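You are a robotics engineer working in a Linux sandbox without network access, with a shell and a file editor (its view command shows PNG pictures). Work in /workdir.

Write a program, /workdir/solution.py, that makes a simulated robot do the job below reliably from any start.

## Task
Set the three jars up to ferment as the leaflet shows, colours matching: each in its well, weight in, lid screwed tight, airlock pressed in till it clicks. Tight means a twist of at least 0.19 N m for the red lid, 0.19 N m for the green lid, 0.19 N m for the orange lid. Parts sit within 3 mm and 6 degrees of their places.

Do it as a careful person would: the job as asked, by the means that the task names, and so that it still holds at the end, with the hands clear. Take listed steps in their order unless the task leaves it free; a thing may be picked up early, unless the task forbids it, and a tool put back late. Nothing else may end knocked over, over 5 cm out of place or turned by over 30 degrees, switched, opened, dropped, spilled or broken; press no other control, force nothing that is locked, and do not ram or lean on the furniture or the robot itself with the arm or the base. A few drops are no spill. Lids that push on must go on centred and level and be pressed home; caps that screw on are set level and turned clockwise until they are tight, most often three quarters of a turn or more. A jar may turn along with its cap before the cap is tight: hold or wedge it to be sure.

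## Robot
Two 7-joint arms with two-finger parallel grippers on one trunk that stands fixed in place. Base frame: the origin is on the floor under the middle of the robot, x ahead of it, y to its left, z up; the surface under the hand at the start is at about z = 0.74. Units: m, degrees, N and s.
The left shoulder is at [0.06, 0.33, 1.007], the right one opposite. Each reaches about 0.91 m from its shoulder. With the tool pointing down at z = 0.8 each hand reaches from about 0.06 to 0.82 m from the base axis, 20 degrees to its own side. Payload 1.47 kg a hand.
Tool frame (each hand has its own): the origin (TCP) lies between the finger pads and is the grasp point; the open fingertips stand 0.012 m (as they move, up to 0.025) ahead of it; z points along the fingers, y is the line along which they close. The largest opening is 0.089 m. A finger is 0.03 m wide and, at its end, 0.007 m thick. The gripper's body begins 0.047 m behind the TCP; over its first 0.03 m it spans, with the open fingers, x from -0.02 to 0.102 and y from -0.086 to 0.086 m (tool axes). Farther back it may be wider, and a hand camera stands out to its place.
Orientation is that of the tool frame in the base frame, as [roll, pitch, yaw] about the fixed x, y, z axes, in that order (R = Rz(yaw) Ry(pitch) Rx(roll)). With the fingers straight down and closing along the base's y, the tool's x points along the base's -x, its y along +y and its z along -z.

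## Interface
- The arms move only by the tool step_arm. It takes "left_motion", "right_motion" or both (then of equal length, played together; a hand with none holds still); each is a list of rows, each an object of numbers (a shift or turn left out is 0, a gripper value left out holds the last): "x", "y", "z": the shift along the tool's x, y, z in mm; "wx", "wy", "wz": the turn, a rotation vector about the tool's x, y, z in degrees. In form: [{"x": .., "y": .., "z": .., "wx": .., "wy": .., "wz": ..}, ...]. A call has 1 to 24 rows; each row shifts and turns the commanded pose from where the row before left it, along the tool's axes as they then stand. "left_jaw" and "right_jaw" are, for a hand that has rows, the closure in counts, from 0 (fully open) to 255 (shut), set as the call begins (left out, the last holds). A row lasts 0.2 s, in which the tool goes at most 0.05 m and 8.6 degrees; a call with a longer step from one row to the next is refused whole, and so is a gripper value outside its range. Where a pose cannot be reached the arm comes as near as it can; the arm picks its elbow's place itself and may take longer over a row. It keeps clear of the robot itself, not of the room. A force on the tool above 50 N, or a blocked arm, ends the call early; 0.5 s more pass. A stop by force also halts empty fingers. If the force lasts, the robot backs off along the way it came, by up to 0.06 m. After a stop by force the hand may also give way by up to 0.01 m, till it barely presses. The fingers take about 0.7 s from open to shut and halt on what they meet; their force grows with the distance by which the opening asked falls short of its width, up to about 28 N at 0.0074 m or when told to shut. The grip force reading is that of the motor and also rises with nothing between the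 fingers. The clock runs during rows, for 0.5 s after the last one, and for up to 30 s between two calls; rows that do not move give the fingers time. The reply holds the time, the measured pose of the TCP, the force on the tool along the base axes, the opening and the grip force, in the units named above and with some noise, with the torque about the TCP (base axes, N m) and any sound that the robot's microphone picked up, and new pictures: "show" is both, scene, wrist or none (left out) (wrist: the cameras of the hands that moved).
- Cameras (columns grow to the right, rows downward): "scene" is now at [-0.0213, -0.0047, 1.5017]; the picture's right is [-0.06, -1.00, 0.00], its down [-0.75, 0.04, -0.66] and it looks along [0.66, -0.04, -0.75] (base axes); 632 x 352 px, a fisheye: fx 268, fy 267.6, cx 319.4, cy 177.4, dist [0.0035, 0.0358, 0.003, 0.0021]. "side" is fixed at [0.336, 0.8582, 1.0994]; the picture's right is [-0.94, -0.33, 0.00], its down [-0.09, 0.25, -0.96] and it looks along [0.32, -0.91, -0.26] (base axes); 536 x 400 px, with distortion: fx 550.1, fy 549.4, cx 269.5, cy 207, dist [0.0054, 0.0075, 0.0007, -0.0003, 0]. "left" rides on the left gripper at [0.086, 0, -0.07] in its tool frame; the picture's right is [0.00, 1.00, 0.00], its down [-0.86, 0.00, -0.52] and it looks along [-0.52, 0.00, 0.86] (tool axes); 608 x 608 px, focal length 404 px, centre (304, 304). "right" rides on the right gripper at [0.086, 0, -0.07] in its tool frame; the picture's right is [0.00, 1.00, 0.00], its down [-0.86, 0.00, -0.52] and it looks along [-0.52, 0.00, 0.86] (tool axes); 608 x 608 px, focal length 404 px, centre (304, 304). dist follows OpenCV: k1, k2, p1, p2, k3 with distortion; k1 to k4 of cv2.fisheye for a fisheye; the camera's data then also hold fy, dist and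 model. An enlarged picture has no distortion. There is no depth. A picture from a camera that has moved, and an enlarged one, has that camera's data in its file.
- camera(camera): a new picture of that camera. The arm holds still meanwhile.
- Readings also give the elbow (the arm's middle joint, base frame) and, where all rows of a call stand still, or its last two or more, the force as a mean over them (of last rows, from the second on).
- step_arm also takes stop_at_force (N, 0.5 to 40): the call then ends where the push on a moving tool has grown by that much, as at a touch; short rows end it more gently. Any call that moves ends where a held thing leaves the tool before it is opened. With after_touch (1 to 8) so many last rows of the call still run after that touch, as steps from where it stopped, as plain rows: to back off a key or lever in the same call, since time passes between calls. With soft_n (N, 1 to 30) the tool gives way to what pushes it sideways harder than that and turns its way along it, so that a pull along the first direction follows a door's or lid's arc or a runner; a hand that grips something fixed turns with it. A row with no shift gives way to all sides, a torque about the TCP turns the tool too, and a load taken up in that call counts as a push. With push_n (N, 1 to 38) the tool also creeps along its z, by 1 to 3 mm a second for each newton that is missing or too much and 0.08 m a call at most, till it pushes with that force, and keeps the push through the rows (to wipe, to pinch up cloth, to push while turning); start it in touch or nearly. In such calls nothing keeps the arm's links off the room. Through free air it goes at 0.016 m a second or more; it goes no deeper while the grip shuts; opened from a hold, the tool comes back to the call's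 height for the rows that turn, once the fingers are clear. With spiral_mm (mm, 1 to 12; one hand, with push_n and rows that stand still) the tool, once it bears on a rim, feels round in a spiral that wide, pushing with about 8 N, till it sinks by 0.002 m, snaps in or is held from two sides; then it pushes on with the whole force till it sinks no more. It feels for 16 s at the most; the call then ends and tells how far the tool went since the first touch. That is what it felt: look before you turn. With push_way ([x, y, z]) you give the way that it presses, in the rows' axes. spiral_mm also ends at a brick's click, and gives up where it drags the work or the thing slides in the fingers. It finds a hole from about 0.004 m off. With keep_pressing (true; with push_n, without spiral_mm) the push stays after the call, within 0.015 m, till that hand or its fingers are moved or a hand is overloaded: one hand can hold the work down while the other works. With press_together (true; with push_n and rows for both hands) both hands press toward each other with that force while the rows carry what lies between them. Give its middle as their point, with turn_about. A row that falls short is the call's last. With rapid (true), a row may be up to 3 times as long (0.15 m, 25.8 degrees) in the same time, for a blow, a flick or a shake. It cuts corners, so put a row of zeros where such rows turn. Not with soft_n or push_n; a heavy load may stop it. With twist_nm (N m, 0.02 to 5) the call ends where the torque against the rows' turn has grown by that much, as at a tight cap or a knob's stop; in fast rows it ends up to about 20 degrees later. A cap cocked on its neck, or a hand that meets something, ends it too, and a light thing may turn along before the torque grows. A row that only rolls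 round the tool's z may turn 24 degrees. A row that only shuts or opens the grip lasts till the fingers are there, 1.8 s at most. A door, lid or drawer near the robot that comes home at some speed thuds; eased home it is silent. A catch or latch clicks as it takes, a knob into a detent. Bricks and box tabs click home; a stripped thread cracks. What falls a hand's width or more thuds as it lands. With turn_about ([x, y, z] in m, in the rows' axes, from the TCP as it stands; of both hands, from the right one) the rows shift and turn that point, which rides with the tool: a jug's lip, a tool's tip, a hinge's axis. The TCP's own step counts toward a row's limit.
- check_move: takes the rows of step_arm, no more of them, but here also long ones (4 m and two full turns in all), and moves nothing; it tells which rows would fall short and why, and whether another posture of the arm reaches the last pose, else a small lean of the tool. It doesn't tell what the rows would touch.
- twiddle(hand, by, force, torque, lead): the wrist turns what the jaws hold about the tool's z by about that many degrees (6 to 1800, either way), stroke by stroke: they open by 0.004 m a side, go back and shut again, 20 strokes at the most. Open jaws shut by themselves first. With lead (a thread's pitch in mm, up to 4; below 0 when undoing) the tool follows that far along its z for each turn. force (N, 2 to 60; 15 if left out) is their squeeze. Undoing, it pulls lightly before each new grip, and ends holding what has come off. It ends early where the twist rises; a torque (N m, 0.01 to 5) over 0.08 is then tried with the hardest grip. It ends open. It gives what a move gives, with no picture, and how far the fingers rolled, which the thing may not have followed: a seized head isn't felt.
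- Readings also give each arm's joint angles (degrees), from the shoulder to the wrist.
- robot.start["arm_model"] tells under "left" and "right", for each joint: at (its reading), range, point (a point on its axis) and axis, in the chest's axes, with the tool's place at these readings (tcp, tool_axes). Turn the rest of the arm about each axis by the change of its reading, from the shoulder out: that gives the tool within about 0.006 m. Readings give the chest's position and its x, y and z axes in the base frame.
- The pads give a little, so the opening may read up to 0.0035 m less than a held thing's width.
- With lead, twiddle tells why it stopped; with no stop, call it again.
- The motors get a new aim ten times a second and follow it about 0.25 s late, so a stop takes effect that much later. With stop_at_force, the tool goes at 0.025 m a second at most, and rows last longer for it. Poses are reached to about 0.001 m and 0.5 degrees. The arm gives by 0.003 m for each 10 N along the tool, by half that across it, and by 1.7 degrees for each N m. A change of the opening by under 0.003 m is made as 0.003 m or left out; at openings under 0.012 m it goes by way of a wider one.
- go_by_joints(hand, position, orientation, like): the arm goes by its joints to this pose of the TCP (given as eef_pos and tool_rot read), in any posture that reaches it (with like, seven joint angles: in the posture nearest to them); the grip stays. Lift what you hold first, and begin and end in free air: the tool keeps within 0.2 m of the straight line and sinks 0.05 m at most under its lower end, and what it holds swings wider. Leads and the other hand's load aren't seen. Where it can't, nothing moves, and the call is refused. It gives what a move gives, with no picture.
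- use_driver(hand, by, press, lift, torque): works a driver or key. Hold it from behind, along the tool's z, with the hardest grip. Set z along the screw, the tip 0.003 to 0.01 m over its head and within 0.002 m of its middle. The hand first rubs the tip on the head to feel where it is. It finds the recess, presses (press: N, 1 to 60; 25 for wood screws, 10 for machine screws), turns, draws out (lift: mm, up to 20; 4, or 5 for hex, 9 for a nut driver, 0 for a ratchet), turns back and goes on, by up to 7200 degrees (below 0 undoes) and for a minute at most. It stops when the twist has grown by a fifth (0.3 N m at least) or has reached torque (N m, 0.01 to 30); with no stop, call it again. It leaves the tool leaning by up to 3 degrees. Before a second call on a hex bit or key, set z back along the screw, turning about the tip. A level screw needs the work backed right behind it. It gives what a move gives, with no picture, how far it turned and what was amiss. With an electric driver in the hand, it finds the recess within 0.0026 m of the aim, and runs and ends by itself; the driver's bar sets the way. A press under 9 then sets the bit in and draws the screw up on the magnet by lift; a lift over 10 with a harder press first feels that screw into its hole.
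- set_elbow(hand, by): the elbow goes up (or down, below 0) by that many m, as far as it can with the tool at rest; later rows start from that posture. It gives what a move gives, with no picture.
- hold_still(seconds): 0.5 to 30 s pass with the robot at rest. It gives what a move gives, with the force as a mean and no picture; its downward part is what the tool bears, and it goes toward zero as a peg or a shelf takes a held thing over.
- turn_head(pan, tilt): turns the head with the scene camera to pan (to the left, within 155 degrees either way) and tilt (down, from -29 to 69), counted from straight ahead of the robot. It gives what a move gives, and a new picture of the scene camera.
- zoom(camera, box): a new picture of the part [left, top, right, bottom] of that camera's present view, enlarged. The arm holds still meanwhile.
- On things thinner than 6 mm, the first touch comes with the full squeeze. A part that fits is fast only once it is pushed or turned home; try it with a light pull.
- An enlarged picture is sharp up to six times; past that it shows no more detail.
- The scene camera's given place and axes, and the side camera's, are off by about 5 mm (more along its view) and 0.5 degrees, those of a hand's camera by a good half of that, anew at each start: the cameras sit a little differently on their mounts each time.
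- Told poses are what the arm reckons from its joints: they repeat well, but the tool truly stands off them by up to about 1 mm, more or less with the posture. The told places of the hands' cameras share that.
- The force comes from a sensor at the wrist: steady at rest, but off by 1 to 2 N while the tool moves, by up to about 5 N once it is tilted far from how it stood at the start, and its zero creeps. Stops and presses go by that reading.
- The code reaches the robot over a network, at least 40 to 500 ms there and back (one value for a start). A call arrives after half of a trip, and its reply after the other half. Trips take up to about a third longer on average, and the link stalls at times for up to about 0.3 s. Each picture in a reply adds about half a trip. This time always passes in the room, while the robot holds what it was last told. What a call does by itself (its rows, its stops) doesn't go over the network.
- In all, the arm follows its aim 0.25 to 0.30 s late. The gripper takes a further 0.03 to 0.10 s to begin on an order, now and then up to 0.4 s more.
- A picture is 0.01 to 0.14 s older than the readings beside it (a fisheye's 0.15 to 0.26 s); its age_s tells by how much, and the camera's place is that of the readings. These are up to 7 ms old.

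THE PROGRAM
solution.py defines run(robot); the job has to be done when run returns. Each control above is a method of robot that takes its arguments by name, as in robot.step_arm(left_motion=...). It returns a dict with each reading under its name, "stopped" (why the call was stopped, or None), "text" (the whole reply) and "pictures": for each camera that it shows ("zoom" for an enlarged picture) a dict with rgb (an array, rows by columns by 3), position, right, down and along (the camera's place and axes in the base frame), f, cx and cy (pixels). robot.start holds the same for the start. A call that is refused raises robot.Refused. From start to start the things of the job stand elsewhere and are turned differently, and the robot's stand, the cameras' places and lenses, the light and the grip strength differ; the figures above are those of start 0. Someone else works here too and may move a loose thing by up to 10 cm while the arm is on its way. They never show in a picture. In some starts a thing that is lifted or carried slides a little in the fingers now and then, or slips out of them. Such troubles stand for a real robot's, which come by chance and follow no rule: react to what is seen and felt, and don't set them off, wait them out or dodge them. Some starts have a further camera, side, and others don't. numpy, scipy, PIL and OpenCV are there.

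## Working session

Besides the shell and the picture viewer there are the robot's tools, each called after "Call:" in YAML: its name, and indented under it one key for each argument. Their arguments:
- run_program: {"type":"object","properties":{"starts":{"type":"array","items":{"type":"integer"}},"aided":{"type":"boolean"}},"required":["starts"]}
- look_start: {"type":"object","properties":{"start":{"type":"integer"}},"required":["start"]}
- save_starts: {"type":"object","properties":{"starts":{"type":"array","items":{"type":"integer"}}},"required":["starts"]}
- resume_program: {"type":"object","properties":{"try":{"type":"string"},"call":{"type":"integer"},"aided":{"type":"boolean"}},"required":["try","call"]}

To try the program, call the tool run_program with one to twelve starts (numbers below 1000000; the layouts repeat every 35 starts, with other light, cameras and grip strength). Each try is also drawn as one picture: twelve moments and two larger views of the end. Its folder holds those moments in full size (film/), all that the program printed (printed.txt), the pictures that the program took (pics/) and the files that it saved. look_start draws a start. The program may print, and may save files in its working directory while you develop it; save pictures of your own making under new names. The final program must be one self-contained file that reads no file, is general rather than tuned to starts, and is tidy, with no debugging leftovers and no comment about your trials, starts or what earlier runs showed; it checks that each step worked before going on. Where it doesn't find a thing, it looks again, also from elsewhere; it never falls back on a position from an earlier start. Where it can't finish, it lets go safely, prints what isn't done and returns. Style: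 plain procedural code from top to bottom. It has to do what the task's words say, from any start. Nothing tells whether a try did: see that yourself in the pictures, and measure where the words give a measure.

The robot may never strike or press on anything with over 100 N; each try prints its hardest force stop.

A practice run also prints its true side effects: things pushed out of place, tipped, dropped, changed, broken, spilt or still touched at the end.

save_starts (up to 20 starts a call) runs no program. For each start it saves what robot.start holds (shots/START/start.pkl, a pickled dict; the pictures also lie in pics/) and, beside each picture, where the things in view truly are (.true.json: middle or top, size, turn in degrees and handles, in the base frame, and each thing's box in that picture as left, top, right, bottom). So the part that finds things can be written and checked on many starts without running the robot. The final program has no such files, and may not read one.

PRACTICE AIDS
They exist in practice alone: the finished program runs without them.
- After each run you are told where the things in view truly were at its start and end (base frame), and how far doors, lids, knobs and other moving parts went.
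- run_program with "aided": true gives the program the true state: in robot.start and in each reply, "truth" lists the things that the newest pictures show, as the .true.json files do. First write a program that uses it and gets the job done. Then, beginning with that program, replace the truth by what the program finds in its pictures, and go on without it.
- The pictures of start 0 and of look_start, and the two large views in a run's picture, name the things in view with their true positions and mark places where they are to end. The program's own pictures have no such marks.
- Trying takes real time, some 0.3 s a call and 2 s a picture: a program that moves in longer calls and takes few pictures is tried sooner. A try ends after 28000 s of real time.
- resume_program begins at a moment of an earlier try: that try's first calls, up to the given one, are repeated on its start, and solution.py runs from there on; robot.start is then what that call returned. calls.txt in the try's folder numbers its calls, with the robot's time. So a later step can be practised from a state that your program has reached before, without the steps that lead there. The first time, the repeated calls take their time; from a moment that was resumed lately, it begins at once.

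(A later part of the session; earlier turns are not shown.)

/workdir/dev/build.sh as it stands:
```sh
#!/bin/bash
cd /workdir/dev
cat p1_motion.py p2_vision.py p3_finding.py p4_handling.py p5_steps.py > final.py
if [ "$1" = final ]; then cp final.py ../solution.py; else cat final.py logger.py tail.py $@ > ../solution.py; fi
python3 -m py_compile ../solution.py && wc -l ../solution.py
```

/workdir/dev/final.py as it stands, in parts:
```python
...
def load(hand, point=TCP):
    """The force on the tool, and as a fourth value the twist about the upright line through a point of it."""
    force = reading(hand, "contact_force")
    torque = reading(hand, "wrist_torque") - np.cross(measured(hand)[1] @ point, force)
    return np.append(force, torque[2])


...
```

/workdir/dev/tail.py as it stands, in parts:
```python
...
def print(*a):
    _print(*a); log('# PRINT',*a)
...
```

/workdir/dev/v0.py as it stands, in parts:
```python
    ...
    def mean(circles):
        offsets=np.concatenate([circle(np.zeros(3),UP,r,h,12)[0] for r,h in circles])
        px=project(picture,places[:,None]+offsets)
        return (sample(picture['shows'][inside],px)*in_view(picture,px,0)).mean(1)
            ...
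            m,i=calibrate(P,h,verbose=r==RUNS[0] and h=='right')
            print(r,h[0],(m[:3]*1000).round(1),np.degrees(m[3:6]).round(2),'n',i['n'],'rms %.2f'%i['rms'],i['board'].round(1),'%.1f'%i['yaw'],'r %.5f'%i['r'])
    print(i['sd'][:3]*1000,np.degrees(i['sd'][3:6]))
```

View /workdir/dev/m.png

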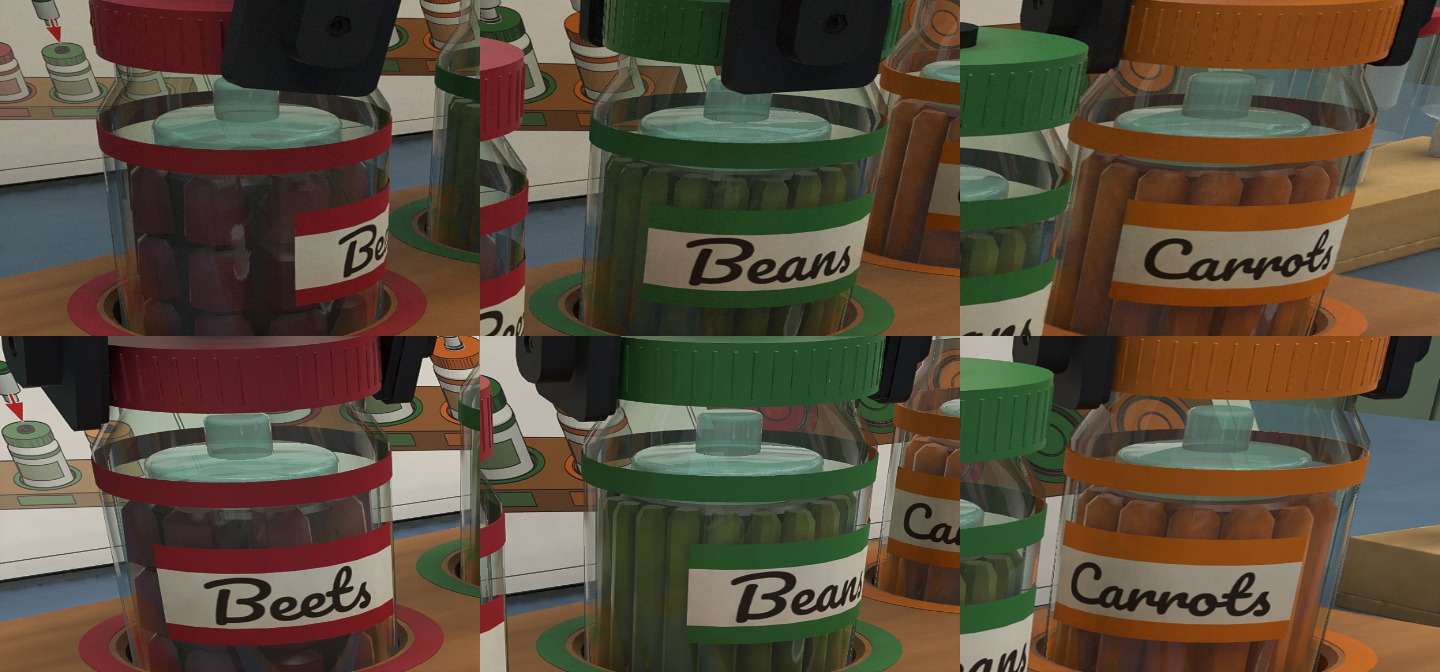

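```bash
cd /workdir/dev; cat > t61.py <<'EOF'
import pickle,cv2,numpy as np,sys,glob,collections,re
def proj(c,p):
    r=p-np.array(c['position']); return np.array([r@np.array(c['right']),r@np.array(c['down'])])/(r@np.array(c['along']))*c['f']+[c['cx'],c['cy']]
def end(M,c,centre,r,side,half_v,reach):
    d=centre-np.array(c['position']); s=np.cross(d,[0,0,1.]); s/=np.linalg.norm(s)
    t=np.arange(-reach,reach,0.0001); prof=[]
    for dz in np.linspace(-half_v,half_v,9):
        px=np.array([proj(c,centre+side*(r+k)*s+[0,0,dz]) for k in t],np.float32)
        prof.append(cv2.remap(M,px[None]-0.5,None,cv2.INTER_LINEAR)[0])
    p=np.mean(prof,0); g=cv2.GaussianBlur(-np.gradient(p)[None],(0,0),2.0)[0]
    k=int(g.argmax()); w=np.maximum(g[max(k-6,0):k+7],0); return side*(r+(t[max(k-6,0):k+7]@w)/w.sum())
def measure(x):
    im=cv2.imdecode(x['png'],1).astype(np.float32)+8; b,g,r=[np.log(im[...,i]) for i in range(3)]
    teal=np.clip((g-r)/0.25,0,1)*np.clip((b-r)/0.15,0,1)*np.clip((g-4.2)/0.3,0,1)
    col={'red':np.clip((r-g)/0.9,0,1),'green':np.clip((g-np.maximum(r,b))/0.4,0,1),'orange':np.clip((r-b)/1.3,0,1)}[x['colour']]
    f=x['foot']; c=x['cam']
    J=[end(col,c,np.array([f[0],f[1],0.8255]),0.032,s,0.002,0.004) for s in (-1,1)]
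    W=[end(teal,c,np.array([f[0],f[1],0.8255]),0.0205,s,0.0012,0.006) for s in (-1,1)]
    return np.mean(J)*1e3,np.mean(W)*1e3,np.diff(J)[0]*1e3,np.diff(W)[0]*1e3
def short(tag):
    return re.sub(r'screw_lid_on:\d+ |press_airlock_in:\d+ ','',tag)
if __name__=='__main__':
  for d in sorted(sum([glob.glob(f'/workdir/runs/{r}*') for r in sys.argv[1:]],[])):
    S=pickle.load(open(d+'/shots.pkl','rb')); M=np.array([measure(x) for x in S]); print(d[-13:],'widths',np.percentile(M[:,2],[2,50,98]).round(1),np.percentile(M[:,3],[2,50,98]).round(1))
    for c in ('red','green','orange'):
        I=[i for i,x in enumerate(S) if x['colour']==c]; o=M[I,1]-M[I,0]
        print(' ',c,'from %.1f to %.1f'%(o[0],o[-1]))
        for k in range(1,len(I)):
            if abs(o[k]-o[k-1])>0.2:
                x=S[I[k]]; print('    ',x['n'],short(x['tag']),'STOP' if x['stopped'] else '','d %.2f jar %.2f'%(o[k]-o[k-1],M[I[k],0]-M[I[k-1],0]),'w %.1f %.1f'%tuple(M[I[k],2:]),'F',S[I[k-1]]['reading']['contact_force'],'>',x['reading']['contact_force'])
EOF
python3 t61.py 058 | cut -c1-170; grep -n "" final.py | sed -n '1360,1396p' | cut -c1-70 | grep -E "move|set_gap|regrip|tighten"
```

```text
058_start2105 widths [nan nan nan] [37.3 39.9 40.9]
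  red from nan to 0.7
     289 screw_on:1389 regrip:1361 set_gap  d 0.57 jar -0.32 w 63.8 40.9 F [0.0, 1.0, 6.4] > [-0.3, -0.2, 0.5]
     294 screw_on:1389 regrip:1365 set_gap  d -0.56 jar 0.15 w 63.9 39.7 F [-0.5, 0.9, 0.7] > [0.5, 0.8, 0.5]
     296 screw_on:1390 move  d 0.26 jar -0.11 w 63.9 40.2 F [0.5, 0.8, 0.5] > [0.0, 0.3, 5.5]
     298 screw_on:1391 move  d 0.41 jar -0.34 w 63.7 40.8 F [0.0, 0.3, 5.5] > [-2.0, 1.6, 6.2]
     300 screw_on:1389 regrip:1361 set_gap  d -0.44 jar -0.25 w 63.8 39.8 F [-2.0, 1.6, 6.2] > [-0.1, -0.2, 0.4]
     302 screw_on:1389 regrip:1362 move  d 0.36 jar -0.02 w 63.8 40.6 F [-0.1, -0.2, 0.4] > [0.2, 1.0, 0.6]
     305 screw_on:1389 regrip:1365 set_gap  d -0.43 jar 0.04 w 63.8 39.8 F [0.2, 1.0, 0.6] > [0.4, 1.1, 0.7]
     309 screw_on:1391 move  d 0.25 jar 0.16 w 63.7 40.6 F [-1.5, 0.2, 6.8] > [-2.3, 2.3, 5.7]
     311 screw_on:1389 regrip:1361 set_gap  d -0.22 jar -0.23 w 63.8 40.2 F [-2.3, 2.3, 5.7] > [0.0, 0.2, 0.4]
     313 screw_on:1389 regrip:1362 move  d -0.22 jar 0.00 w 63.8 39.7 F [0.0, 0.2, 0.4] > [-0.1, 0.9, 1.0]
     316 screw_on:1389 regrip:1365 set_gap  d 0.49 jar 0.01 w 63.7 40.8 F [-0.1, 0.9, 1.0] > [-0.7, 0.6, 3.0]
     318 screw_on:1390 move  d -0.54 jar 0.04 w 63.7 39.7 F [-0.7, 0.6, 3.0] > [-1.9, -0.6, 7.7]
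     320 screw_on:1391 move  d 0.51 jar 0.07 w 63.6 40.7 F [-1.9, -0.6, 7.7] > [-2.1, 1.2, 7.8]
     331 screw_on:1391 move STOP d -0.24 jar 1.43 w 63.6 40.8 F [1.2, 0.9, 3.8] > [-1.4, -1.3, 1.6]
     352 screw_on:1393 tighten:1381 move  d 0.21 jar -0.80 w 64.0 40.9 F [-1.3, 0.5, 19.6] > [-0.8, -0.3, 7.2]
     354 release:1098 set_gap  d -0.33 jar 0.64 w 64.0 40.3 F [-0.8, -0.3, 7.2] > [-0.2, 0.8, 0.3]
     356 release:1102 move  d 0.23 jar 0.03 w 64.0 40.8 F [-0.2, 0.8, 0.3] > [-0.2, 0.8, 0.1]
     612 seat:1215 press:212 move  d -0.21 jar -0.05 w 64.0 40.2 F [-0.4, 0.6, 1.0] > [-0.1, 0.3, 0.7]
     614 seat:1215 press:212 move  d 0.21 jar -0.03 w 64.0 40.6 F [-0.1, 0.3, 0.7] > [-0.1, 0.7, 2.3]
     623 press:212 move  d -0.46 jar 0.05 w 64.0 39.9 F [-1.7, -0.1, 2.1] > [-1.7, -0.2, 3.7]
     625 press:212 move  d 0.48 jar -0.13 w 63.9 40.8 F [-1.7, -0.2, 3.7] > [-1.9, -0.2, 5.6]
     627 press:212 move  d -0.39 jar -0.01 w 63.9 40.0 F [-1.9, -0.2, 5.6] > [-2.4, -0.8, 7.5]
     629 press:212 move  d 0.24 jar -0.05 w 63.9 40.5 F [-2.4, -0.8, 7.5] > [-2.1, -0.9, 8.8]
     645 press:212 move  d -0.26 jar -0.07 w 63.9 40.1 F [-2.2, -0.6, 21.1] > [-2.5, -0.7, 22.8]
     649 press:214 move  d 0.30 jar 0.01 w 63.9 40.8 F [-1.8, 0.1, 24.3] > [-0.7, 0.2, 2.3]
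     678 press:212 move  d -0.32 jar -0.05 w 63.8 40.1 F [-0.8, 0.1, 14.2] > [-0.9, 0.1, 15.8]
     680 press:212 move  d 0.34 jar -0.03 w 63.8 40.7 F [-0.9, 0.1, 15.8] > [-0.7, -0.1, 17.6]
     686 press:212 move  d -0.37 jar -0.01 w 63.8 40.0 F [-1.0, 0.3, 20.8] > [-0.7, 0.6, 22.4]
     688 press:212 move  d 0.24 jar -0.01 w 63.8 40.5 F [-0.7, 0.6, 22.4] > [-0.6, 0.7, 23.8]
  green from nan to -0.1
     728 press:212 move  d -0.73 jar -0.02 w 63.7 38.8 F [-1.0, 0.2, 3.3] > [-0.5, -0.1, 5.9]
     730 press:212 move  d 0.67 jar -0.10 w 63.7 39.8 F [-0.5, -0.1, 5.9] > [-1.3, -0.5, 7.7]
     752 release:1098 set_gap  d -0.59 jar 0.04 w 63.6 38.6 F [-1.7, -0.2, 5.8] > [-0.7, 0.2, 0.8]
     754 release:1102 move  d 0.46 jar 0.00 w 63.7 39.7 F [-0.7, 0.2, 0.8] > [-0.9, 0.3, 0.4]
     769 press:212 move  d -0.69 jar 0.04 w 63.6 38.7 F [-1.0, 0.0, 7.4] > [-0.8, -0.4, 9.1]
     775 press:212 move  d 0.57 jar -0.04 w 63.7 39.9 F [-1.3, 0.3, 13.2] > [-1.4, -0.1, 15.4]
     781 press:212 move  d -0.67 jar -0.05 w 63.6 38.8 F [-1.2, -0.1, 19.5] > [-1.1, -0.2, 21.8]
     783 press:212 move  d 0.62 jar 0.01 w 63.6 39.8 F [-1.1, -0.2, 21.8] > [-0.9, 0.0, 23.4]
     789 press:212 move  d -0.66 jar 0.00 w 63.6 38.8 F [-0.4, 0.4, 27.0] > [0.2, 0.5, 28.4]
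     791 press:212 move  d 0.45 jar -0.10 w 63.6 40.5 F [0.2, 0.5, 28.4] > [-3.8, -1.9, 31.3]
     793 press:214 move  d -0.42 jar -0.42 w 63.6 38.6 F [-3.8, -1.9, 31.3] > [-1.2, -0.3, 3.0]
     795 move  d 0.65 jar 0.04 w 63.7 39.9 F [-1.2, -0.3, 3.0] > [-1.6, -0.4, 7.4]
     797 release:1098 set_gap  d -0.28 jar -0.02 w 63.6 40.3 F [-1.6, -0.4, 7.4] > [-1.6, -0.9, 7.4]
     799 release:1102 move  d 0.29 jar 0.23 w 63.6 39.9 F [-1.6, -0.9, 7.4] > [-0.9, 0.5, 0.8]
  orange from 4.4 to -0.4
     499 screw_on:1389 regrip:1361 set_gap  d -2.45 jar 2.57 w 65.4 38.2 F [-0.6, 0.1, 0.9] > [0.2, 0.9, 0.4]
     501 screw_on:1389 regrip:1362 move  d 2.44 jar -2.47 w 60.5 38.1 F [0.2, 0.9, 0.4] > [0.2, 0.6, 0.5]
     510 screw_on:1389 regrip:1361 set_gap  d -2.49 jar 2.72 w 65.3 38.1 F [-3.3, -3.2, 7.9] > [0.2, 0.7, 0.6]
     512 screw_on:1389 regrip:1362 move  d 2.53 jar -2.57 w 60.2 38.3 F [0.2, 0.7, 0.6] > [0.0, 0.7, 0.3]
     515 screw_on:1389 regrip:1365 set_gap  d -1.04 jar 2.66 w 65.5 41.2 F [0.0, 0.7, 0.3] > [0.4, 0.4, 0.4]
     517 screw_on:1390 move  d -1.37 jar 0.04 w 65.6 38.1 F [0.4, 0.4, 0.4] > [0.7, 1.4, 5.4]
     528 screw_on:1390 move  d -2.65 jar 2.61 w 66.2 38.9 F [-1.4, 0.1, 0.6] > [-3.2, -0.6, 7.0]
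     530 screw_on:1391 move  d 2.69 jar -3.34 w 59.9 38.3 F [-3.2, -0.6, 7.0] > [-4.0, -0.9, 7.3]
     532 screw_on:1389 regrip:1361 set_gap  d 0.23 jar 0.27 w 60.4 38.8 F [-4.0, -0.9, 7.3] > [0.0, 0.6, 0.4]
     563 screw_on:1393 tighten:1373 move  d -3.54 jar 3.18 w 66.7 37.1 F [-0.2, -0.2, 0.8] > [-4.6, -2.0, 13.4]
     565 screw_on:1393 tighten:1378 move  d -1.62 jar 1.37 w 63.9 37.5 F [-4.6, -2.0, 13.4] > [-5.8, -2.1, 17.9]
     567 screw_on:1393 tighten:1378 move  d 5.28 jar -4.83 w 59.9 37.8 F [-5.8, -2.1, 17.9] > [-2.8, -0.9, 17.9]
     575 screw_on:1393 tighten:1381 move  d -0.20 jar -0.17 w 59.8 37.6 F [0.4, 0.1, 20.1] > [-2.1, -0.4, 6.1]
     804 begin  d -5.18 jar 4.79 w 64.0 37.4 F [0.4, 0.4, 1.0] > [-0.6, 0.6, 0.6]
     824 seat:1215 press:212 move  d 1.48 jar 0.00 w 63.9 39.7 F [-1.1, 0.3, 0.7] > [-1.1, -0.2, 0.9]
     826 seat:1215 press:212 move  d -1.44 jar 0.00 w 63.9 37.3 F [-1.1, -0.2, 0.9] > [-0.7, -0.2, 2.6]
     832 seat:1215 press:212 move  d 0.22 jar -0.00 w 64.0 37.4 F [-0.4, 0.6, 0.5] > [-0.8, 0.1, 0.8]
     843 press:212 move  d -0.28 jar 0.01 w 63.9 38.0 F [-1.7, 0.0, 5.8] > [-1.1, 0.5, 7.5]
     851 press:212 move  d 1.05 jar -0.02 w 63.9 40.4 F [-1.7, 0.0, 14.0] > [-2.4, -0.1, 16.1]
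     853 press:212 move  d -1.03 jar 0.01 w 63.9 37.5 F [-2.4, -0.1, 16.1] > [-1.6, -0.5, 17.5]
     857 press:212 move  d 1.05 jar -0.02 w 63.9 40.3 F [-2.5, -0.5, 19.7] > [-2.2, 0.0, 21.4]
     859 press:212 move  d -1.26 jar -0.03 w 63.8 37.5 F [-2.2, 0.0, 21.4] > [-1.6, 0.2, 23.2]
     861 press:214 move  d 4.18 jar -3.48 w 57.2 37.6 F [-1.6, 0.2, 23.2] > [0.2, 0.7, 0.7]
     863 move  d -4.07 jar 3.55 w 63.9 37.5 F [0.2, 0.7, 0.7] > [0.0, 0.3, 4.4]
     870 begin  d 0.25 jar 0.01 w 63.9 37.6 F [-0.8, 0.6, 0.5] > [-0.5, 0.3, 0.9]
     884 press:212 move  d -0.21 jar -0.03 w 63.8 37.7 F [-1.3, 0.2, 10.3] > [-1.8, 0.7, 12.4]
     886 press:212 move  d 0.22 jar 0.01 w 63.9 37.5 F [-1.8, 0.7, 12.4] > [-1.6, 0.5, 14.6]
/058_start225 widths [64.3 64.6 64.7] [30.1 40.2 41. ]
  red from -0.4 to -0.4
  green from -0.6 to -0.6
  orange from -3.5 to 0.5
     441 seat:1211 move  d 0.34 jar 0.05 w 64.5 30.1 F [0.4, -0.2, 0.0] > [0.1, -0.3, -0.4]
     443 seat:1213 lower move STOP d 0.20 jar 0.05 w 64.4 30.8 F [0.1, -0.3, -0.4] > [-1.1, -0.3, 0.4]
     447 screw_on:1389 regrip:1362 move  d 3.39 jar 0.03 w 64.4 37.4 F [-0.1, -0.2, 0.2] > [-0.1, 0.0, -0.1]
     450 screw_on:1389 regrip:1365 set_gap  d -0.50 jar -0.11 w 64.5 37.1 F [-0.1, 0.0, -0.1] > [-0.8, -0.2, -0.1]
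     452 screw_on:1390 move  d -2.81 jar -0.21 w 64.5 30.2 F [-0.8, -0.2, -0.1] > [-3.3, -0.6, 5.0]
     454 screw_on:1391 move  d 0.24 jar -0.86 w 64.6 30.1 F [-3.3, -0.6, 5.0] > [-4.4, -0.4, 6.1]
     456 screw_on:1389 regrip:1361 set_gap  d 3.23 jar 0.19 w 64.7 36.7 F [-4.4, -0.4, 6.1] > [-0.2, -0.1, 0.2]
     469 screw_on:1389 regrip:1362 move  d 0.26 jar -0.03 w 64.7 35.9 F [0.2, -0.3, -0.1] > [-0.1, -0.2, -0.1]
     472 screw_on:1389 regrip:1365 set_gap  d -0.33 jar -0.00 w 64.7 36.5 F [-0.1, -0.2, -0.1] > [-0.4, -0.2, 0.0]
     483 screw_on:1389 regrip:1365 set_gap  d -3.23 jar -0.03 w 64.7 30.2 F [0.1, -0.2, -0.1] > [-0.8, -0.4, -0.5]
     485 screw_on:1390 move  d 3.12 jar -0.08 w 64.7 36.2 F [-0.8, -0.4, -0.5] > [-2.5, 0.0, 4.4]
     491 screw_on:1389 regrip:1362 move  d -0.25 jar 0.03 w 64.6 35.9 F [-0.1, -0.4, -0.1] > [-0.2, -0.3, -0.3]
     496 screw_on:1390 move  d -2.79 jar 0.04 w 64.7 30.5 F [-0.5, -0.6, 0.0] > [-1.1, 0.7, 2.7]
     498 screw_on:1391 move STOP d 2.71 jar 0.46 w 64.6 36.6 F [-1.1, 0.7, 2.7] > [-0.8, 0.2, 0.0]
     500 screw_on:1392 move  d -3.17 jar -0.26 w 64.6 30.0 F [-0.8, 0.2, 0.0] > [-2.5, -0.4, 3.3]
     502 screw_on:1393 tighten:1372 regrip:1361 set_gap  d 3.07 jar 0.12 w 64.6 36.6 F [-2.5, -0.4, 3.3] > [0.2, 0.1, 0.1]
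     507 screw_on:1393 tighten:1372 regrip:1365 set_gap  d -1.06 jar -0.13 w 64.6 34.3 F [-0.1, -0.5, 0.0] > [-0.3, 0.0, -0.2]
     509 screw_on:1393 tighten:1373 move  d -1.87 jar -0.14 w 64.6 30.1 F [-0.3, 0.0, -0.2] > [-3.7, 0.4, 11.6]
     511 screw_on:1393 tighten:1378 move  d 3.31 jar -0.20 w 64.6 36.0 F [-3.7, 0.4, 11.6] > [-2.9, -0.3, 15.7]
     513 screw_on:1393 tighten:1378 move  d -0.28 jar -0.05 w 64.6 36.4 F [-2.9, -0.3, 15.7] > [-2.2, -0.6, 17.8]
     523 screw_on:1393 tighten:1381 move  d -0.26 jar -0.05 w 64.6 35.7 F [-2.4, -1.2, 20.7] > [0.0, 0.6, 2.7]
     525 release:1098 set_gap  d 0.77 jar 0.06 w 64.6 35.4 F [0.0, 0.6, 2.7] > [0.2, -0.4, -0.4]
     527 release:1102 move  d -0.46 jar 0.02 w 64.6 36.2 F [0.2, -0.4, -0.4] > [0.0, -0.6, -0.4]
     706 press:212 move  d 0.48 jar -0.06 w 64.6 35.3 F [-1.7, -1.2, 14.9] > [-2.6, -1.5, 17.0]
     708 press:212 move  d -0.66 jar 0.02 w 64.6 36.4 F [-2.6, -1.5, 17.0] > [-1.5, -0.4, 18.6]
     710 press:212 move  d 0.24 jar -0.01 w 64.6 36.1 F [-1.5, -0.4, 18.6] > [-1.5, -0.6, 19.3]
     712 press:214 move  d -0.29 jar 0.43 w 64.5 36.1 F [-1.5, -0.6, 19.3] > [1.0, 0.6, 1.2]
     716 release:1098 set_gap  d 0.33 jar 0.10 w 64.6 36.0 F [-2.1, 0.4, 6.7] > [0.0, -0.4, 0.6]
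1361:    set_gap(hand, 0.074)
1362:    move(hand, place, heading, point=point, turn=8.4)
1365:    if abs(set_gap(hand, 0.0) - 2 * LID_RADIUS) > 0.004:
1370:def tighten(hand, point, place):
1372:    zero = regrip(hand, point, place, bearing(hand, place) + 25)
1373:    move(hand, place - 0.01 * UP, point=point, step=0.003, free=F
1378:        move(hand, goal, state[hand]["heading"] - 3.5, point=poin
1381:    move(hand, place - STEADYING, state[hand]["heading"] + 0.5, p
1389:        regrip(hand, point, place, radial + 45)
1390:        move(hand, place - STEADYING, point=point, step=0.002, fr
1391:        if move(hand, place - STEADYING - 0.001 * UP, radial - 45
1392:            move(hand, place - STEADYING, point=point, step=0.002
1393:            if tighten(hand, point, place):/workdir/dev/t61.py:11: RuntimeWarning: invalid value encountered in scalar divide
  k=int(g.argmax()); w=np.maximum(g[max(k-6,0):k+7],0); return side*(r+(t[max(k-6,0):k+7]@w)/w.sum())
```

```bash
cd /workdir/dev; cat > t61.py <<'EOF'
import pickle,cv2,numpy as np,sys,glob,re,warnings
warnings.simplefilter('ignore')
S_=0.0001
def rect(x,foot):
    c=x['cam']; im=cv2.imdecode(x['png'],1); o=np.array([foot[0],foot[1],0.826]); d=o-c['position']; d/=np.linalg.norm(d)
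    s=np.cross(d,[0,0,1.]); s/=np.linalg.norm(s); v=np.cross(d,s)
    X,Y=np.meshgrid(np.arange(-400,400)*S_,np.arange(-160,160)*S_); r=o+X[...,None]*s+Y[...,None]*v-c['position']
    px=np.stack([r@np.array(c['right']),r@np.array(c['down'])],-1)/(r@np.array(c['along']))[...,None]*c['f']+[c['cx'],c['cy']]
    return cv2.remap(im,(px-0.5).astype(np.float32),None,cv2.INTER_LINEAR)
def masks(im,colour):
    b,g,r=[np.log(cv2.GaussianBlur(im[...,i].astype(np.float32),(0,0),1.5)+8) for i in range(3)]
    teal=np.clip((g-r-0.05)/0.15,0,1)*np.clip((b-r)/0.12,0,1)*np.clip((g-b+0.05)/0.06,0,1)*np.clip((g-4.1)/0.3,0,1)
    col={'red':np.clip((r-g-0.4)/0.3,0,1),'green':np.clip((g-np.maximum(r,b)-0.2)/0.15,0,1),'orange':np.clip((r-b-0.8)/0.3,0,1)}[colour]
    return teal,col
def shift(ref,cur,box):
    x0,y0,x1,y1=box; m=45; cur=cv2.copyMakeBorder(cur,m,m,m,m,cv2.BORDER_REPLICATE)
    R=cv2.matchTemplate(cur[y0+m-14:y1+m+14,x0:x1+2*m],ref[y0:y1,x0:x1],cv2.TM_SQDIFF); j,i=np.unravel_index(R.argmin(),R.shape); i=min(max(i,1),2*m-1)
    a,b,c=R[j,i-1:i+2]; return (i-m+0.5*(a-c)/max(a-2*b+c,1e-9))*S_*1e3
def track(S):
    foot=S[0]['foot']; I=[rect(x,foot) for x in S]; M=[masks(i,S[0]['colour']) for i in I]
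    k=len(S)//2; T=np.median([m[0] for m in M[k-3:k+3]],0).astype(np.float32); C=np.median([m[1] for m in M[k-3:k+3]],0).astype(np.float32)
    w=np.array([shift(T,m[0],(130,110,670,190)) for m in M]); j=np.array([shift(C,m[1],(420,150,770,260)) for m in M])
    return w,j,I
def short(tag):
    t=re.sub(r':\d+','',tag); t=re.sub(r'screw_lid_on |press_airlock_in |screw_on ','',t); return t
if __name__=='__main__':
  out=[]
  for d in sorted(sum([glob.glob(f'/workdir/runs/{r}*') for r in sys.argv[1:]],[])):
    A=pickle.load(open(d+'/shots.pkl','rb'))
    for c in ('red','green','orange'):
        S=[x for x in A if x['colour']==c]; w,j,I=track(S); o=w-j
        print(d[-9:],c,'net %.1f'%(np.median(o[-3:])-np.median(o[:3])),end=': ')
        for k in range(1,len(S)-1):
            st=np.median(o[k:k+3])-np.median(o[max(k-3,0):k])
            if abs(o[k]-o[k-1])>0.25 and abs(st)>0.25: print(f"[{S[k]['n']} {S[k]['tag'].split(' ',1)[-1].replace('screw_on','so')}{'!' if S[k]['stopped'] else ''} {o[k]-o[k-1]:.1f}]",end=' ')
        print()
        im=np.full((200,760,3),255,np.uint8); X=np.linspace(5,755,len(S))
        for y in range(-3,4): cv2.line(im,(0,100+30*y),(760,100+30*y),(220,220,220))
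        for v,col in ((j-j[0],(200,160,120)),(o-np.median(o[:3]),(0,0,200))): cv2.polylines(im,[np.stack([X,100-30*v],1).astype(np.int32)],False,col,1,cv2.LINE_AA)
        for x,s in zip(X,S):
            if s['tag']=='begin': cv2.line(im,(int(x),0),(int(x),200),(0,160,0))
            if s['stopped'] and 'screw_on' in s['tag']: cv2.line(im,(int(x),0),(int(x),200),(200,0,200))
        cv2.putText(im,d[-9:]+' '+c,(8,14),0,0.5,(0,0,0)); out.append(im)
  n=len(out)//2; cv2.imwrite('m.png',np.hstack([np.vstack(out[:n]),np.vstack(out[n:2*n])]))
EOF
python3 t61.py 058 | cut -c1-600
```

```text
start2105 red net 1.0: [276 seat:1213 lower move! 0.6] 
start2105 green net 0.2: 
start2105 orange net 0.2: 
_start225 red net -0.0: 
_start225 green net 0.1: 
_start225 orange net -0.1: 
```

View /workdir/dev/m.png

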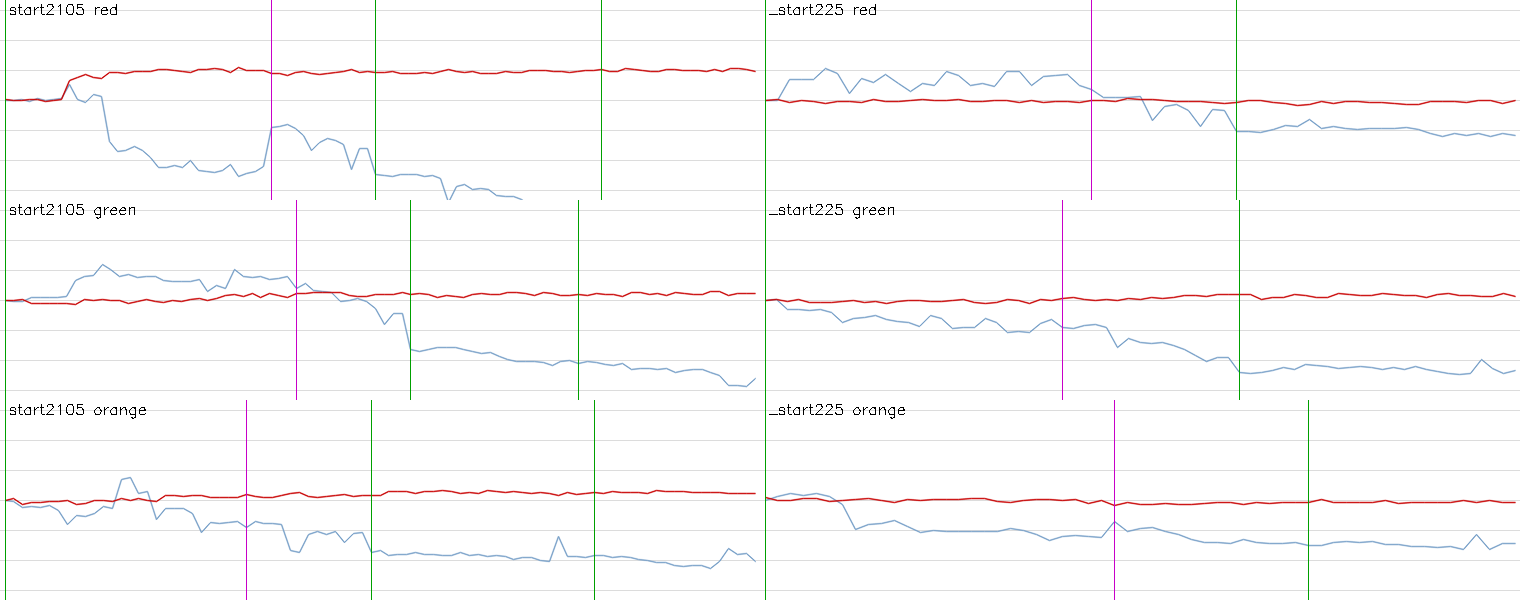

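```bash
cd /workdir; cat > solution.py <<'EOF'
def run(robot):
    s=robot.start
    print(s['stopped'],[s['right_'+k] for k in ('eef_pos','tool_rot','contact_force','wrist_torque','finger_gap','joint angles')],s['text'].partition('heard')[2][:80])
    r=robot.camera(camera='right')
    print([(t['name'][:6],t['centre'],t['yaw'],t['tilt']) for t in r['truth'] if t['centre'][1]<-0.1 and ('jar' in t['name'] or 'weight' in t['name'] or 'lid' in t['name'])])
EOF
grep -E "^# (grip|PRINT|RECOVER|LOOK lid|tighten)" runs/058_start2105/log.txt | cut -c1-110 | sed -n 7,22p; awk '$1>=262 && $1<=290' runs/058_start2105/log.txt | grep -v zoom | cut -c1-150 | head -16
```

```text
# LOOK lid_is_tight False red
# grip red lid right off -1 lean 12 cost 0 direct
# tighten True [0.09, 0.19, 0.26, 0.29] F [-1.1 -0.3 18.8]
# LOOK lid_is_tight True red lid [0.6835 0.0573 0.8435] tilt 0.4 sc 0.85 sup 1.00 err [-1.5  1.4 -0.5] true ti
# LOOK lid_is_tight False green
# grip green lid right off 1 lean 0 cost 0 direct
# tighten True [0.21, 0.25, 0.26, 0.28] F [-2.  -0.8 18.9]
# LOOK lid_is_tight True green lid [ 0.6843 -0.0471  0.8433] tilt 0.3 sc 0.85 sup 1.00 err [-0.7  1.  -0.7] tr
# LOOK lid_is_tight False orange
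# grip orange lid right off -153 lean 0 cost 15 direct
# tighten True [0.19, 0.2, 0.24, 0.28, 0.29] F [ 0.4 -0.2 19.4]
# LOOK lid_is_tight True orange lid [ 0.6856 -0.1513  0.8438] tilt 0.3 sc 0.80 sup 1.00 err [-0.4  1.8 -0.2] t
# grip red airlock right off -59 lean 20 cost 6 direct
# grip green airlock right off 6 lean 20 cost 1 direct
# grip orange airlock right off -20 lean 20 cost 2 direct
# PRINT All three jars are set up.
262 535.9 r 0.6841 0.0574 0.8825 | 180.0 -11.9 76.5 F -0.1 1.1 0.2 T -0.16 0.0 -0.02 g 0.0604 q 14 60 35 47 -23 69 -38 stopped in row 12 (right hand):
264 537.6 r 0.6842 0.0575 0.888 | 179.9 -11.9 76.5 F -0.1 1.1 0.0 T -0.16 0.0 -0.03 g 0.0604 q 14 60 35 47 -23 70 -38
267 540.5 r 0.6843 0.0582 0.8875 | 180.0 -11.9 76.5 F -0.1 0.6 0.3 T -0.11 0.0 -0.02 g 0.0604 q 14 60 35 46 -23 70 -38
269 542.9 r 0.6847 0.0581 0.8811 | 180.0 -11.8 76.5 F -0.1 0.7 0.3 T -0.15 -0.02 -0.02 g 0.0604 q 14 61 35 47 -23 69 -38 stopped in row 5 (right hand)
271 544.7 r 0.6845 0.0583 0.8887 | 180.0 -11.9 76.5 F -0.7 1.0 0.4 T -0.16 -0.08 -0.04 g 0.0604 q 14 60 35 46 -23 70 -38
273 546.6 r 0.6842 0.0558 0.8895 | 179.9 -12.0 76.9 F 0.1 1.3 -0.1 T -0.19 0.03 -0.02 g 0.0604 q 14 60 35 47 -23 70 -39
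275 549.3 r 0.6839 0.0568 0.8762 | 180.0 -12.0 77.0 F 0.8 1.7 1.2 T -0.1 0.02 -0.02 g 0.0604 q 14 60 35 48 -23 68 -39 stopped in row 6 (right hand): t
277 551.8 r 0.684 0.0557 0.8765 | 179.9 -12.0 77.0 F -0.1 0.9 0.5 T -0.14 0.0 -0.02 g 0.0736 q 13 60 35 49 -23 68 -39
279 553.5 r 0.6843 0.0549 0.8664 | 179.9 -12.0 77.0 F -0.3 1.0 0.9 T -0.15 -0.03 -0.03 g 0.0736 q 13 60 34 50 -23 66 -38
281 hold_still
282 557.4 r 0.6837 0.0547 0.8656 | -179.9 -12.1 76.6 F 0.1 1.0 0.6 T -0.14 0.0 -0.03 g 0.0604 q 13 60 34 51 -23 66 -38
284 559.6 r 0.6838 0.0544 0.8656 | -179.8 -12.1 76.5 F -0.2 0.7 5.4 T -0.21 0.19 -0.01 g 0.0604 q 13 60 34 50 -23 66 -38
286 566.2 r 0.6849 0.0553 0.8646 | -179.6 -12.2 -13.3 F 0.0 1.0 6.4 T -0.11 0.11 0.01 g 0.0604 q 29 56 10 51 -19 65 54
288 568.9 r 0.685 0.0555 0.8647 | -179.8 -12.1 -13.3 F -0.3 -0.2 0.5 T 0.04 -0.01 0.0 g 0.0745 q 29 56 10 50 -19 65 54
290 572.6 r 0.6839 0.0551 0.8662 | 180.0 -11.9 76.7 F -0.5 0.9 0.7 T -0.15 -0.04 -0.02 g 0.0745 q 14 60 32 50 -20 66 -39
```

Call:
resume_program:
  try: "051_start2105"
  call: 351
  aided: true

```text
start 2105: the program ran to its end; ended at 764 s after 1 calls; force stops 0; side effects: pj lid2 is still touched; picture: runs/059_start2105/film.png
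truly, at the start (base frame, m): jar board middle [0.685, -0.05, 0.754], turned -90.0 degrees; beet jar middle [0.866, 0.218, 0.794], turned -49.0 degrees; glass weight middle [0.617, 0.293, 0.751], turned -126.0 degrees; bean jar middle [0.714, 0.328, 0.794], turned -86.0 degrees; glass weight middle [0.487, 0.106, 0.751], turned -115.0 degrees; carrot jar middle [0.676, 0.186, 0.794], turned -93.0 degrees; glass weight middle [0.562, 0.088, 0.751], turned -120.0 degrees; red lid middle [0.593, -0.463, 0.75], turned -108.0 degrees; red airlock middle [0.756, -0.336, 0.793], turned -90.0 degrees; green lid middle [0.539, -0.335, 0.75], turned -77.0 degrees; green airlock middle [0.757, -0.406, 0.793], turned -90.0 degrees; orange lid middle [0.667, -0.298, 0.75], turned -102.0 degrees; orange airlock middle [0.756, -0.266, 0.793], turned -90.0 degrees; airlock stand middle [0.756, -0.336, 0.754], turned -90.0 degrees
truly, at the end (base frame, m): jar board middle [0.686, -0.049, 0.754], turned -90.0 degrees; beet jar middle [0.686, 0.057, 0.802], turned -68.0 degrees; glass weight middle [0.685, 0.057, 0.829], turned -160.0 degrees; bean jar middle [0.686, -0.048, 0.802], turned -120.0 degrees; glass weight middle [0.685, -0.154, 0.829], turned -146.0 degrees; carrot jar middle [0.686, -0.154, 0.802], turned -118.0 degrees; glass weight middle [0.686, -0.048, 0.829], turned -129.0 degrees; red lid middle [0.686, 0.057, 0.854], turned -114.0 degrees; red airlock middle [0.756, -0.336, 0.793], turned -90.0 degrees; green lid middle [0.686, -0.048, 0.854], turned -96.0 degrees; green airlock middle [0.757, -0.406, 0.793], turned -90.0 degrees; orange lid middle [0.687, -0.154, 0.854], turned 33.0 degrees; orange airlock middle [0.756, -0.266, 0.793], turned -90.0 degrees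; airlock stand middle [0.756, -0.336, 0.754], turned -90.0 degrees; leaflet middle [0.941, -0.202, 0.873], turned -101.0 degrees
stopped in row 13 (right hand): the torque grew by the amount asked; the commanded pose is now the measured one [[0.691, -0.1555, 0.8631], [-179.8, 0.1, -16.8], [-0.3, -1.3, 0.9], [-0.21, -0.08, -0.04], 0.06, [15.8, 42.4, -0.6, 73.2, 0.7, 64.3, 31.8]] 
[('glass ', [0.685, -0.154, 0.829], -146.0, 1), ('carrot', [0.686, -0.155, 0.802], -118.0, 1), ('orange', [0.687, -0.154, 0.854], 33.0, 1)]
```

```bash
cd /workdir/dev; ./build.sh final >/dev/null; cat > t62.py <<'EOF'
exec(open('t61.py').read().split("if __name__")[0])
import collections
D=collections.defaultdict(list); NET=[]; W=[]
for d in sorted(sum([glob.glob(f'/workdir/runs/{r}*') for r in sys.argv[1:]],[])):
    A=pickle.load(open(d+'/shots.pkl','rb'))
    for c in ('red','green','orange'):
        S=[x for x in A if x['colour']==c]; w,j,I=track(S); o=w-j; NET.append(np.median(o[-2:])-np.median(o[:2])); first=True
        for k in range(1,len(S)):
            a,b=S[k-1],S[k]
            if abs(o[k]-o[k-1])>0.35: W.append(f"{d.split('start')[1]}{c[0]}:{b['n']}:{short(b['tag']).replace(' ','_')}:{o[k]-o[k-1]:.1f}")
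            if b['tag']!='begin' and b['reading']['finger_gap']>a['reading']['finger_gap']+0.005 and b['n']-a['n']==2:
                t=b['tag']; key='airlock' if 'airlock' in t else 'after seat' if first else 'after stop' if 'tighten' in t else 'after tight' if 'release' in t else 'after stroke'
                first=False; D[key].append(abs(j[k]-j[k-1]))
for k,v in D.items(): v=np.sort(v); print(f'{k:13}',len(v),'rms %.2f'%np.sqrt((v**2).mean()),'top',v[-5:].round(2))
print('net',np.sort(np.abs(NET))[-10:].round(1),'rms %.2f'%np.sqrt(np.mean(np.square(NET))),len(NET)); print(*W[:30])
EOF
python3 t62.py 058; sed -n '/^def press/,/^def lift/p' p1_motion.py | head -3; cat ed.py; grep -n "^  *[0-9]* .* r " ../runs/058_start225/log.txt | head -0; awk '$1>=640 && $1<=660' ../runs/058_start225/log.txt | grep -v zoom | cut -c1-120
```

```text
after seat    6 rms 0.22 top [0.01 0.03 0.07 0.14 0.51]
after stroke  24 rms 0.31 top [0.34 0.38 0.39 0.5  0.98]
after stop    6 rms 0.13 top [0.06 0.06 0.11 0.12 0.25]
after tight   6 rms 0.42 top [0.14 0.3  0.37 0.57 0.69]
airlock       6 rms 0.12 top [0.03 0.11 0.13 0.16 0.18]
net [0.1 0.1 0.2 0.2 0.2 1. ] rms 0.43 6
2105r:276:seat_lower_move:0.6
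def press(hand, zero, most, depth):
    """Presses down in small steps, giving way sideways, till it clicks, bears with so many N or has gone so deep."""
    clicks, floor, force = state["clicks"], place_of(hand)[2] - depth, load(hand) - zero
def rep(f,old,new,n=1):
    s=open('/workdir/dev/'+f).read()
    assert s.count(old)>=1,(f,old[:60])
    assert n!=1 or s.count(old)==1,(f,s.count(old),old[:60])
    open('/workdir/dev/'+f,'w').write(s.replace(old,new))
def repdef(f,name,new):
    import re
    s=open('/workdir/dev/'+f).read()
    i=s.index(f'def {name}('); m=re.search(r'\n\n\n(?=\S)',s[i:]); j=i+m.start() if m else len(s.rstrip('\n'))
    open('/workdir/dev/'+f,'w').write(s[:i]+new.strip('\n')+s[j:])
641 924.2 r 0.7209 -0.047 0.9217 | 180.0 -20.1 23.2 F 0.2 -0.8 6.6 T 0.01 0.11 0.05 g 0.0323 q 16 38 9 77 -8 44 4
643 925.7 r 0.7211 -0.0471 0.9216 | -179.9 -20.2 23.2 F -0.1 -0.5 8.7 T 0.03 0.13 0.06 g 0.0323 q 16 38 9 78 -8 44 4
645 927.1 r 0.7214 -0.0472 0.9216 | -179.9 -20.2 23.2 F -0.7 -0.6 10.6 T -0.01 0.18 0.06 g 0.0323 q 16 38 9 78 -8 44 4
647 928.6 r 0.7212 -0.0473 0.9215 | -179.9 -20.4 23.2 F -0.4 -0.5 12.8 T -0.02 0.14 0.04 g 0.0323 q 16 38 9 78 -8 43 4
649 929.9 r 0.7212 -0.0472 0.9214 | -179.9 -20.5 23.2 F -0.8 -0.8 14.7 T -0.03 0.17 0.04 g 0.0323 q 16 37 9 78 -8 43 4
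651 931.3 r 0.7214 -0.047 0.9215 | -179.9 -20.6 23.2 F -1.4 -1.0 16.7 T -0.04 0.19 0.04 g 0.0323 q 16 38 9 78 -8 43 4
653 932.6 r 0.7213 -0.0468 0.9214 | 180.0 -20.8 23.2 F -0.9 -1.2 17.4 T -0.03 0.15 0.04 g 0.0323 q 16 37 9 78 -8 43 4
655 933.9 r 0.7214 -0.047 0.9213 | -179.9 -21.0 23.1 F -1.5 -0.9 19.0 T 0.03 0.15 0.05 g 0.0323 q 16 37 9 79 -8 42 4
657 935.2 r 0.7213 -0.0467 0.9205 | -179.9 -21.1 23.1 F -0.2 -0.4 20.7 T -0.02 0.14 0.03 g 0.0323 q 16 37 9 79 -8 42 4 h
659 937.4 r 0.7213 -0.0465 0.9207 | -180.0 -20.0 23.2 F 2.1 -0.1 1.1 T 0.08 -0.13 0.05 g 0.0323 q 16 38 9 77 -8 44 4
```

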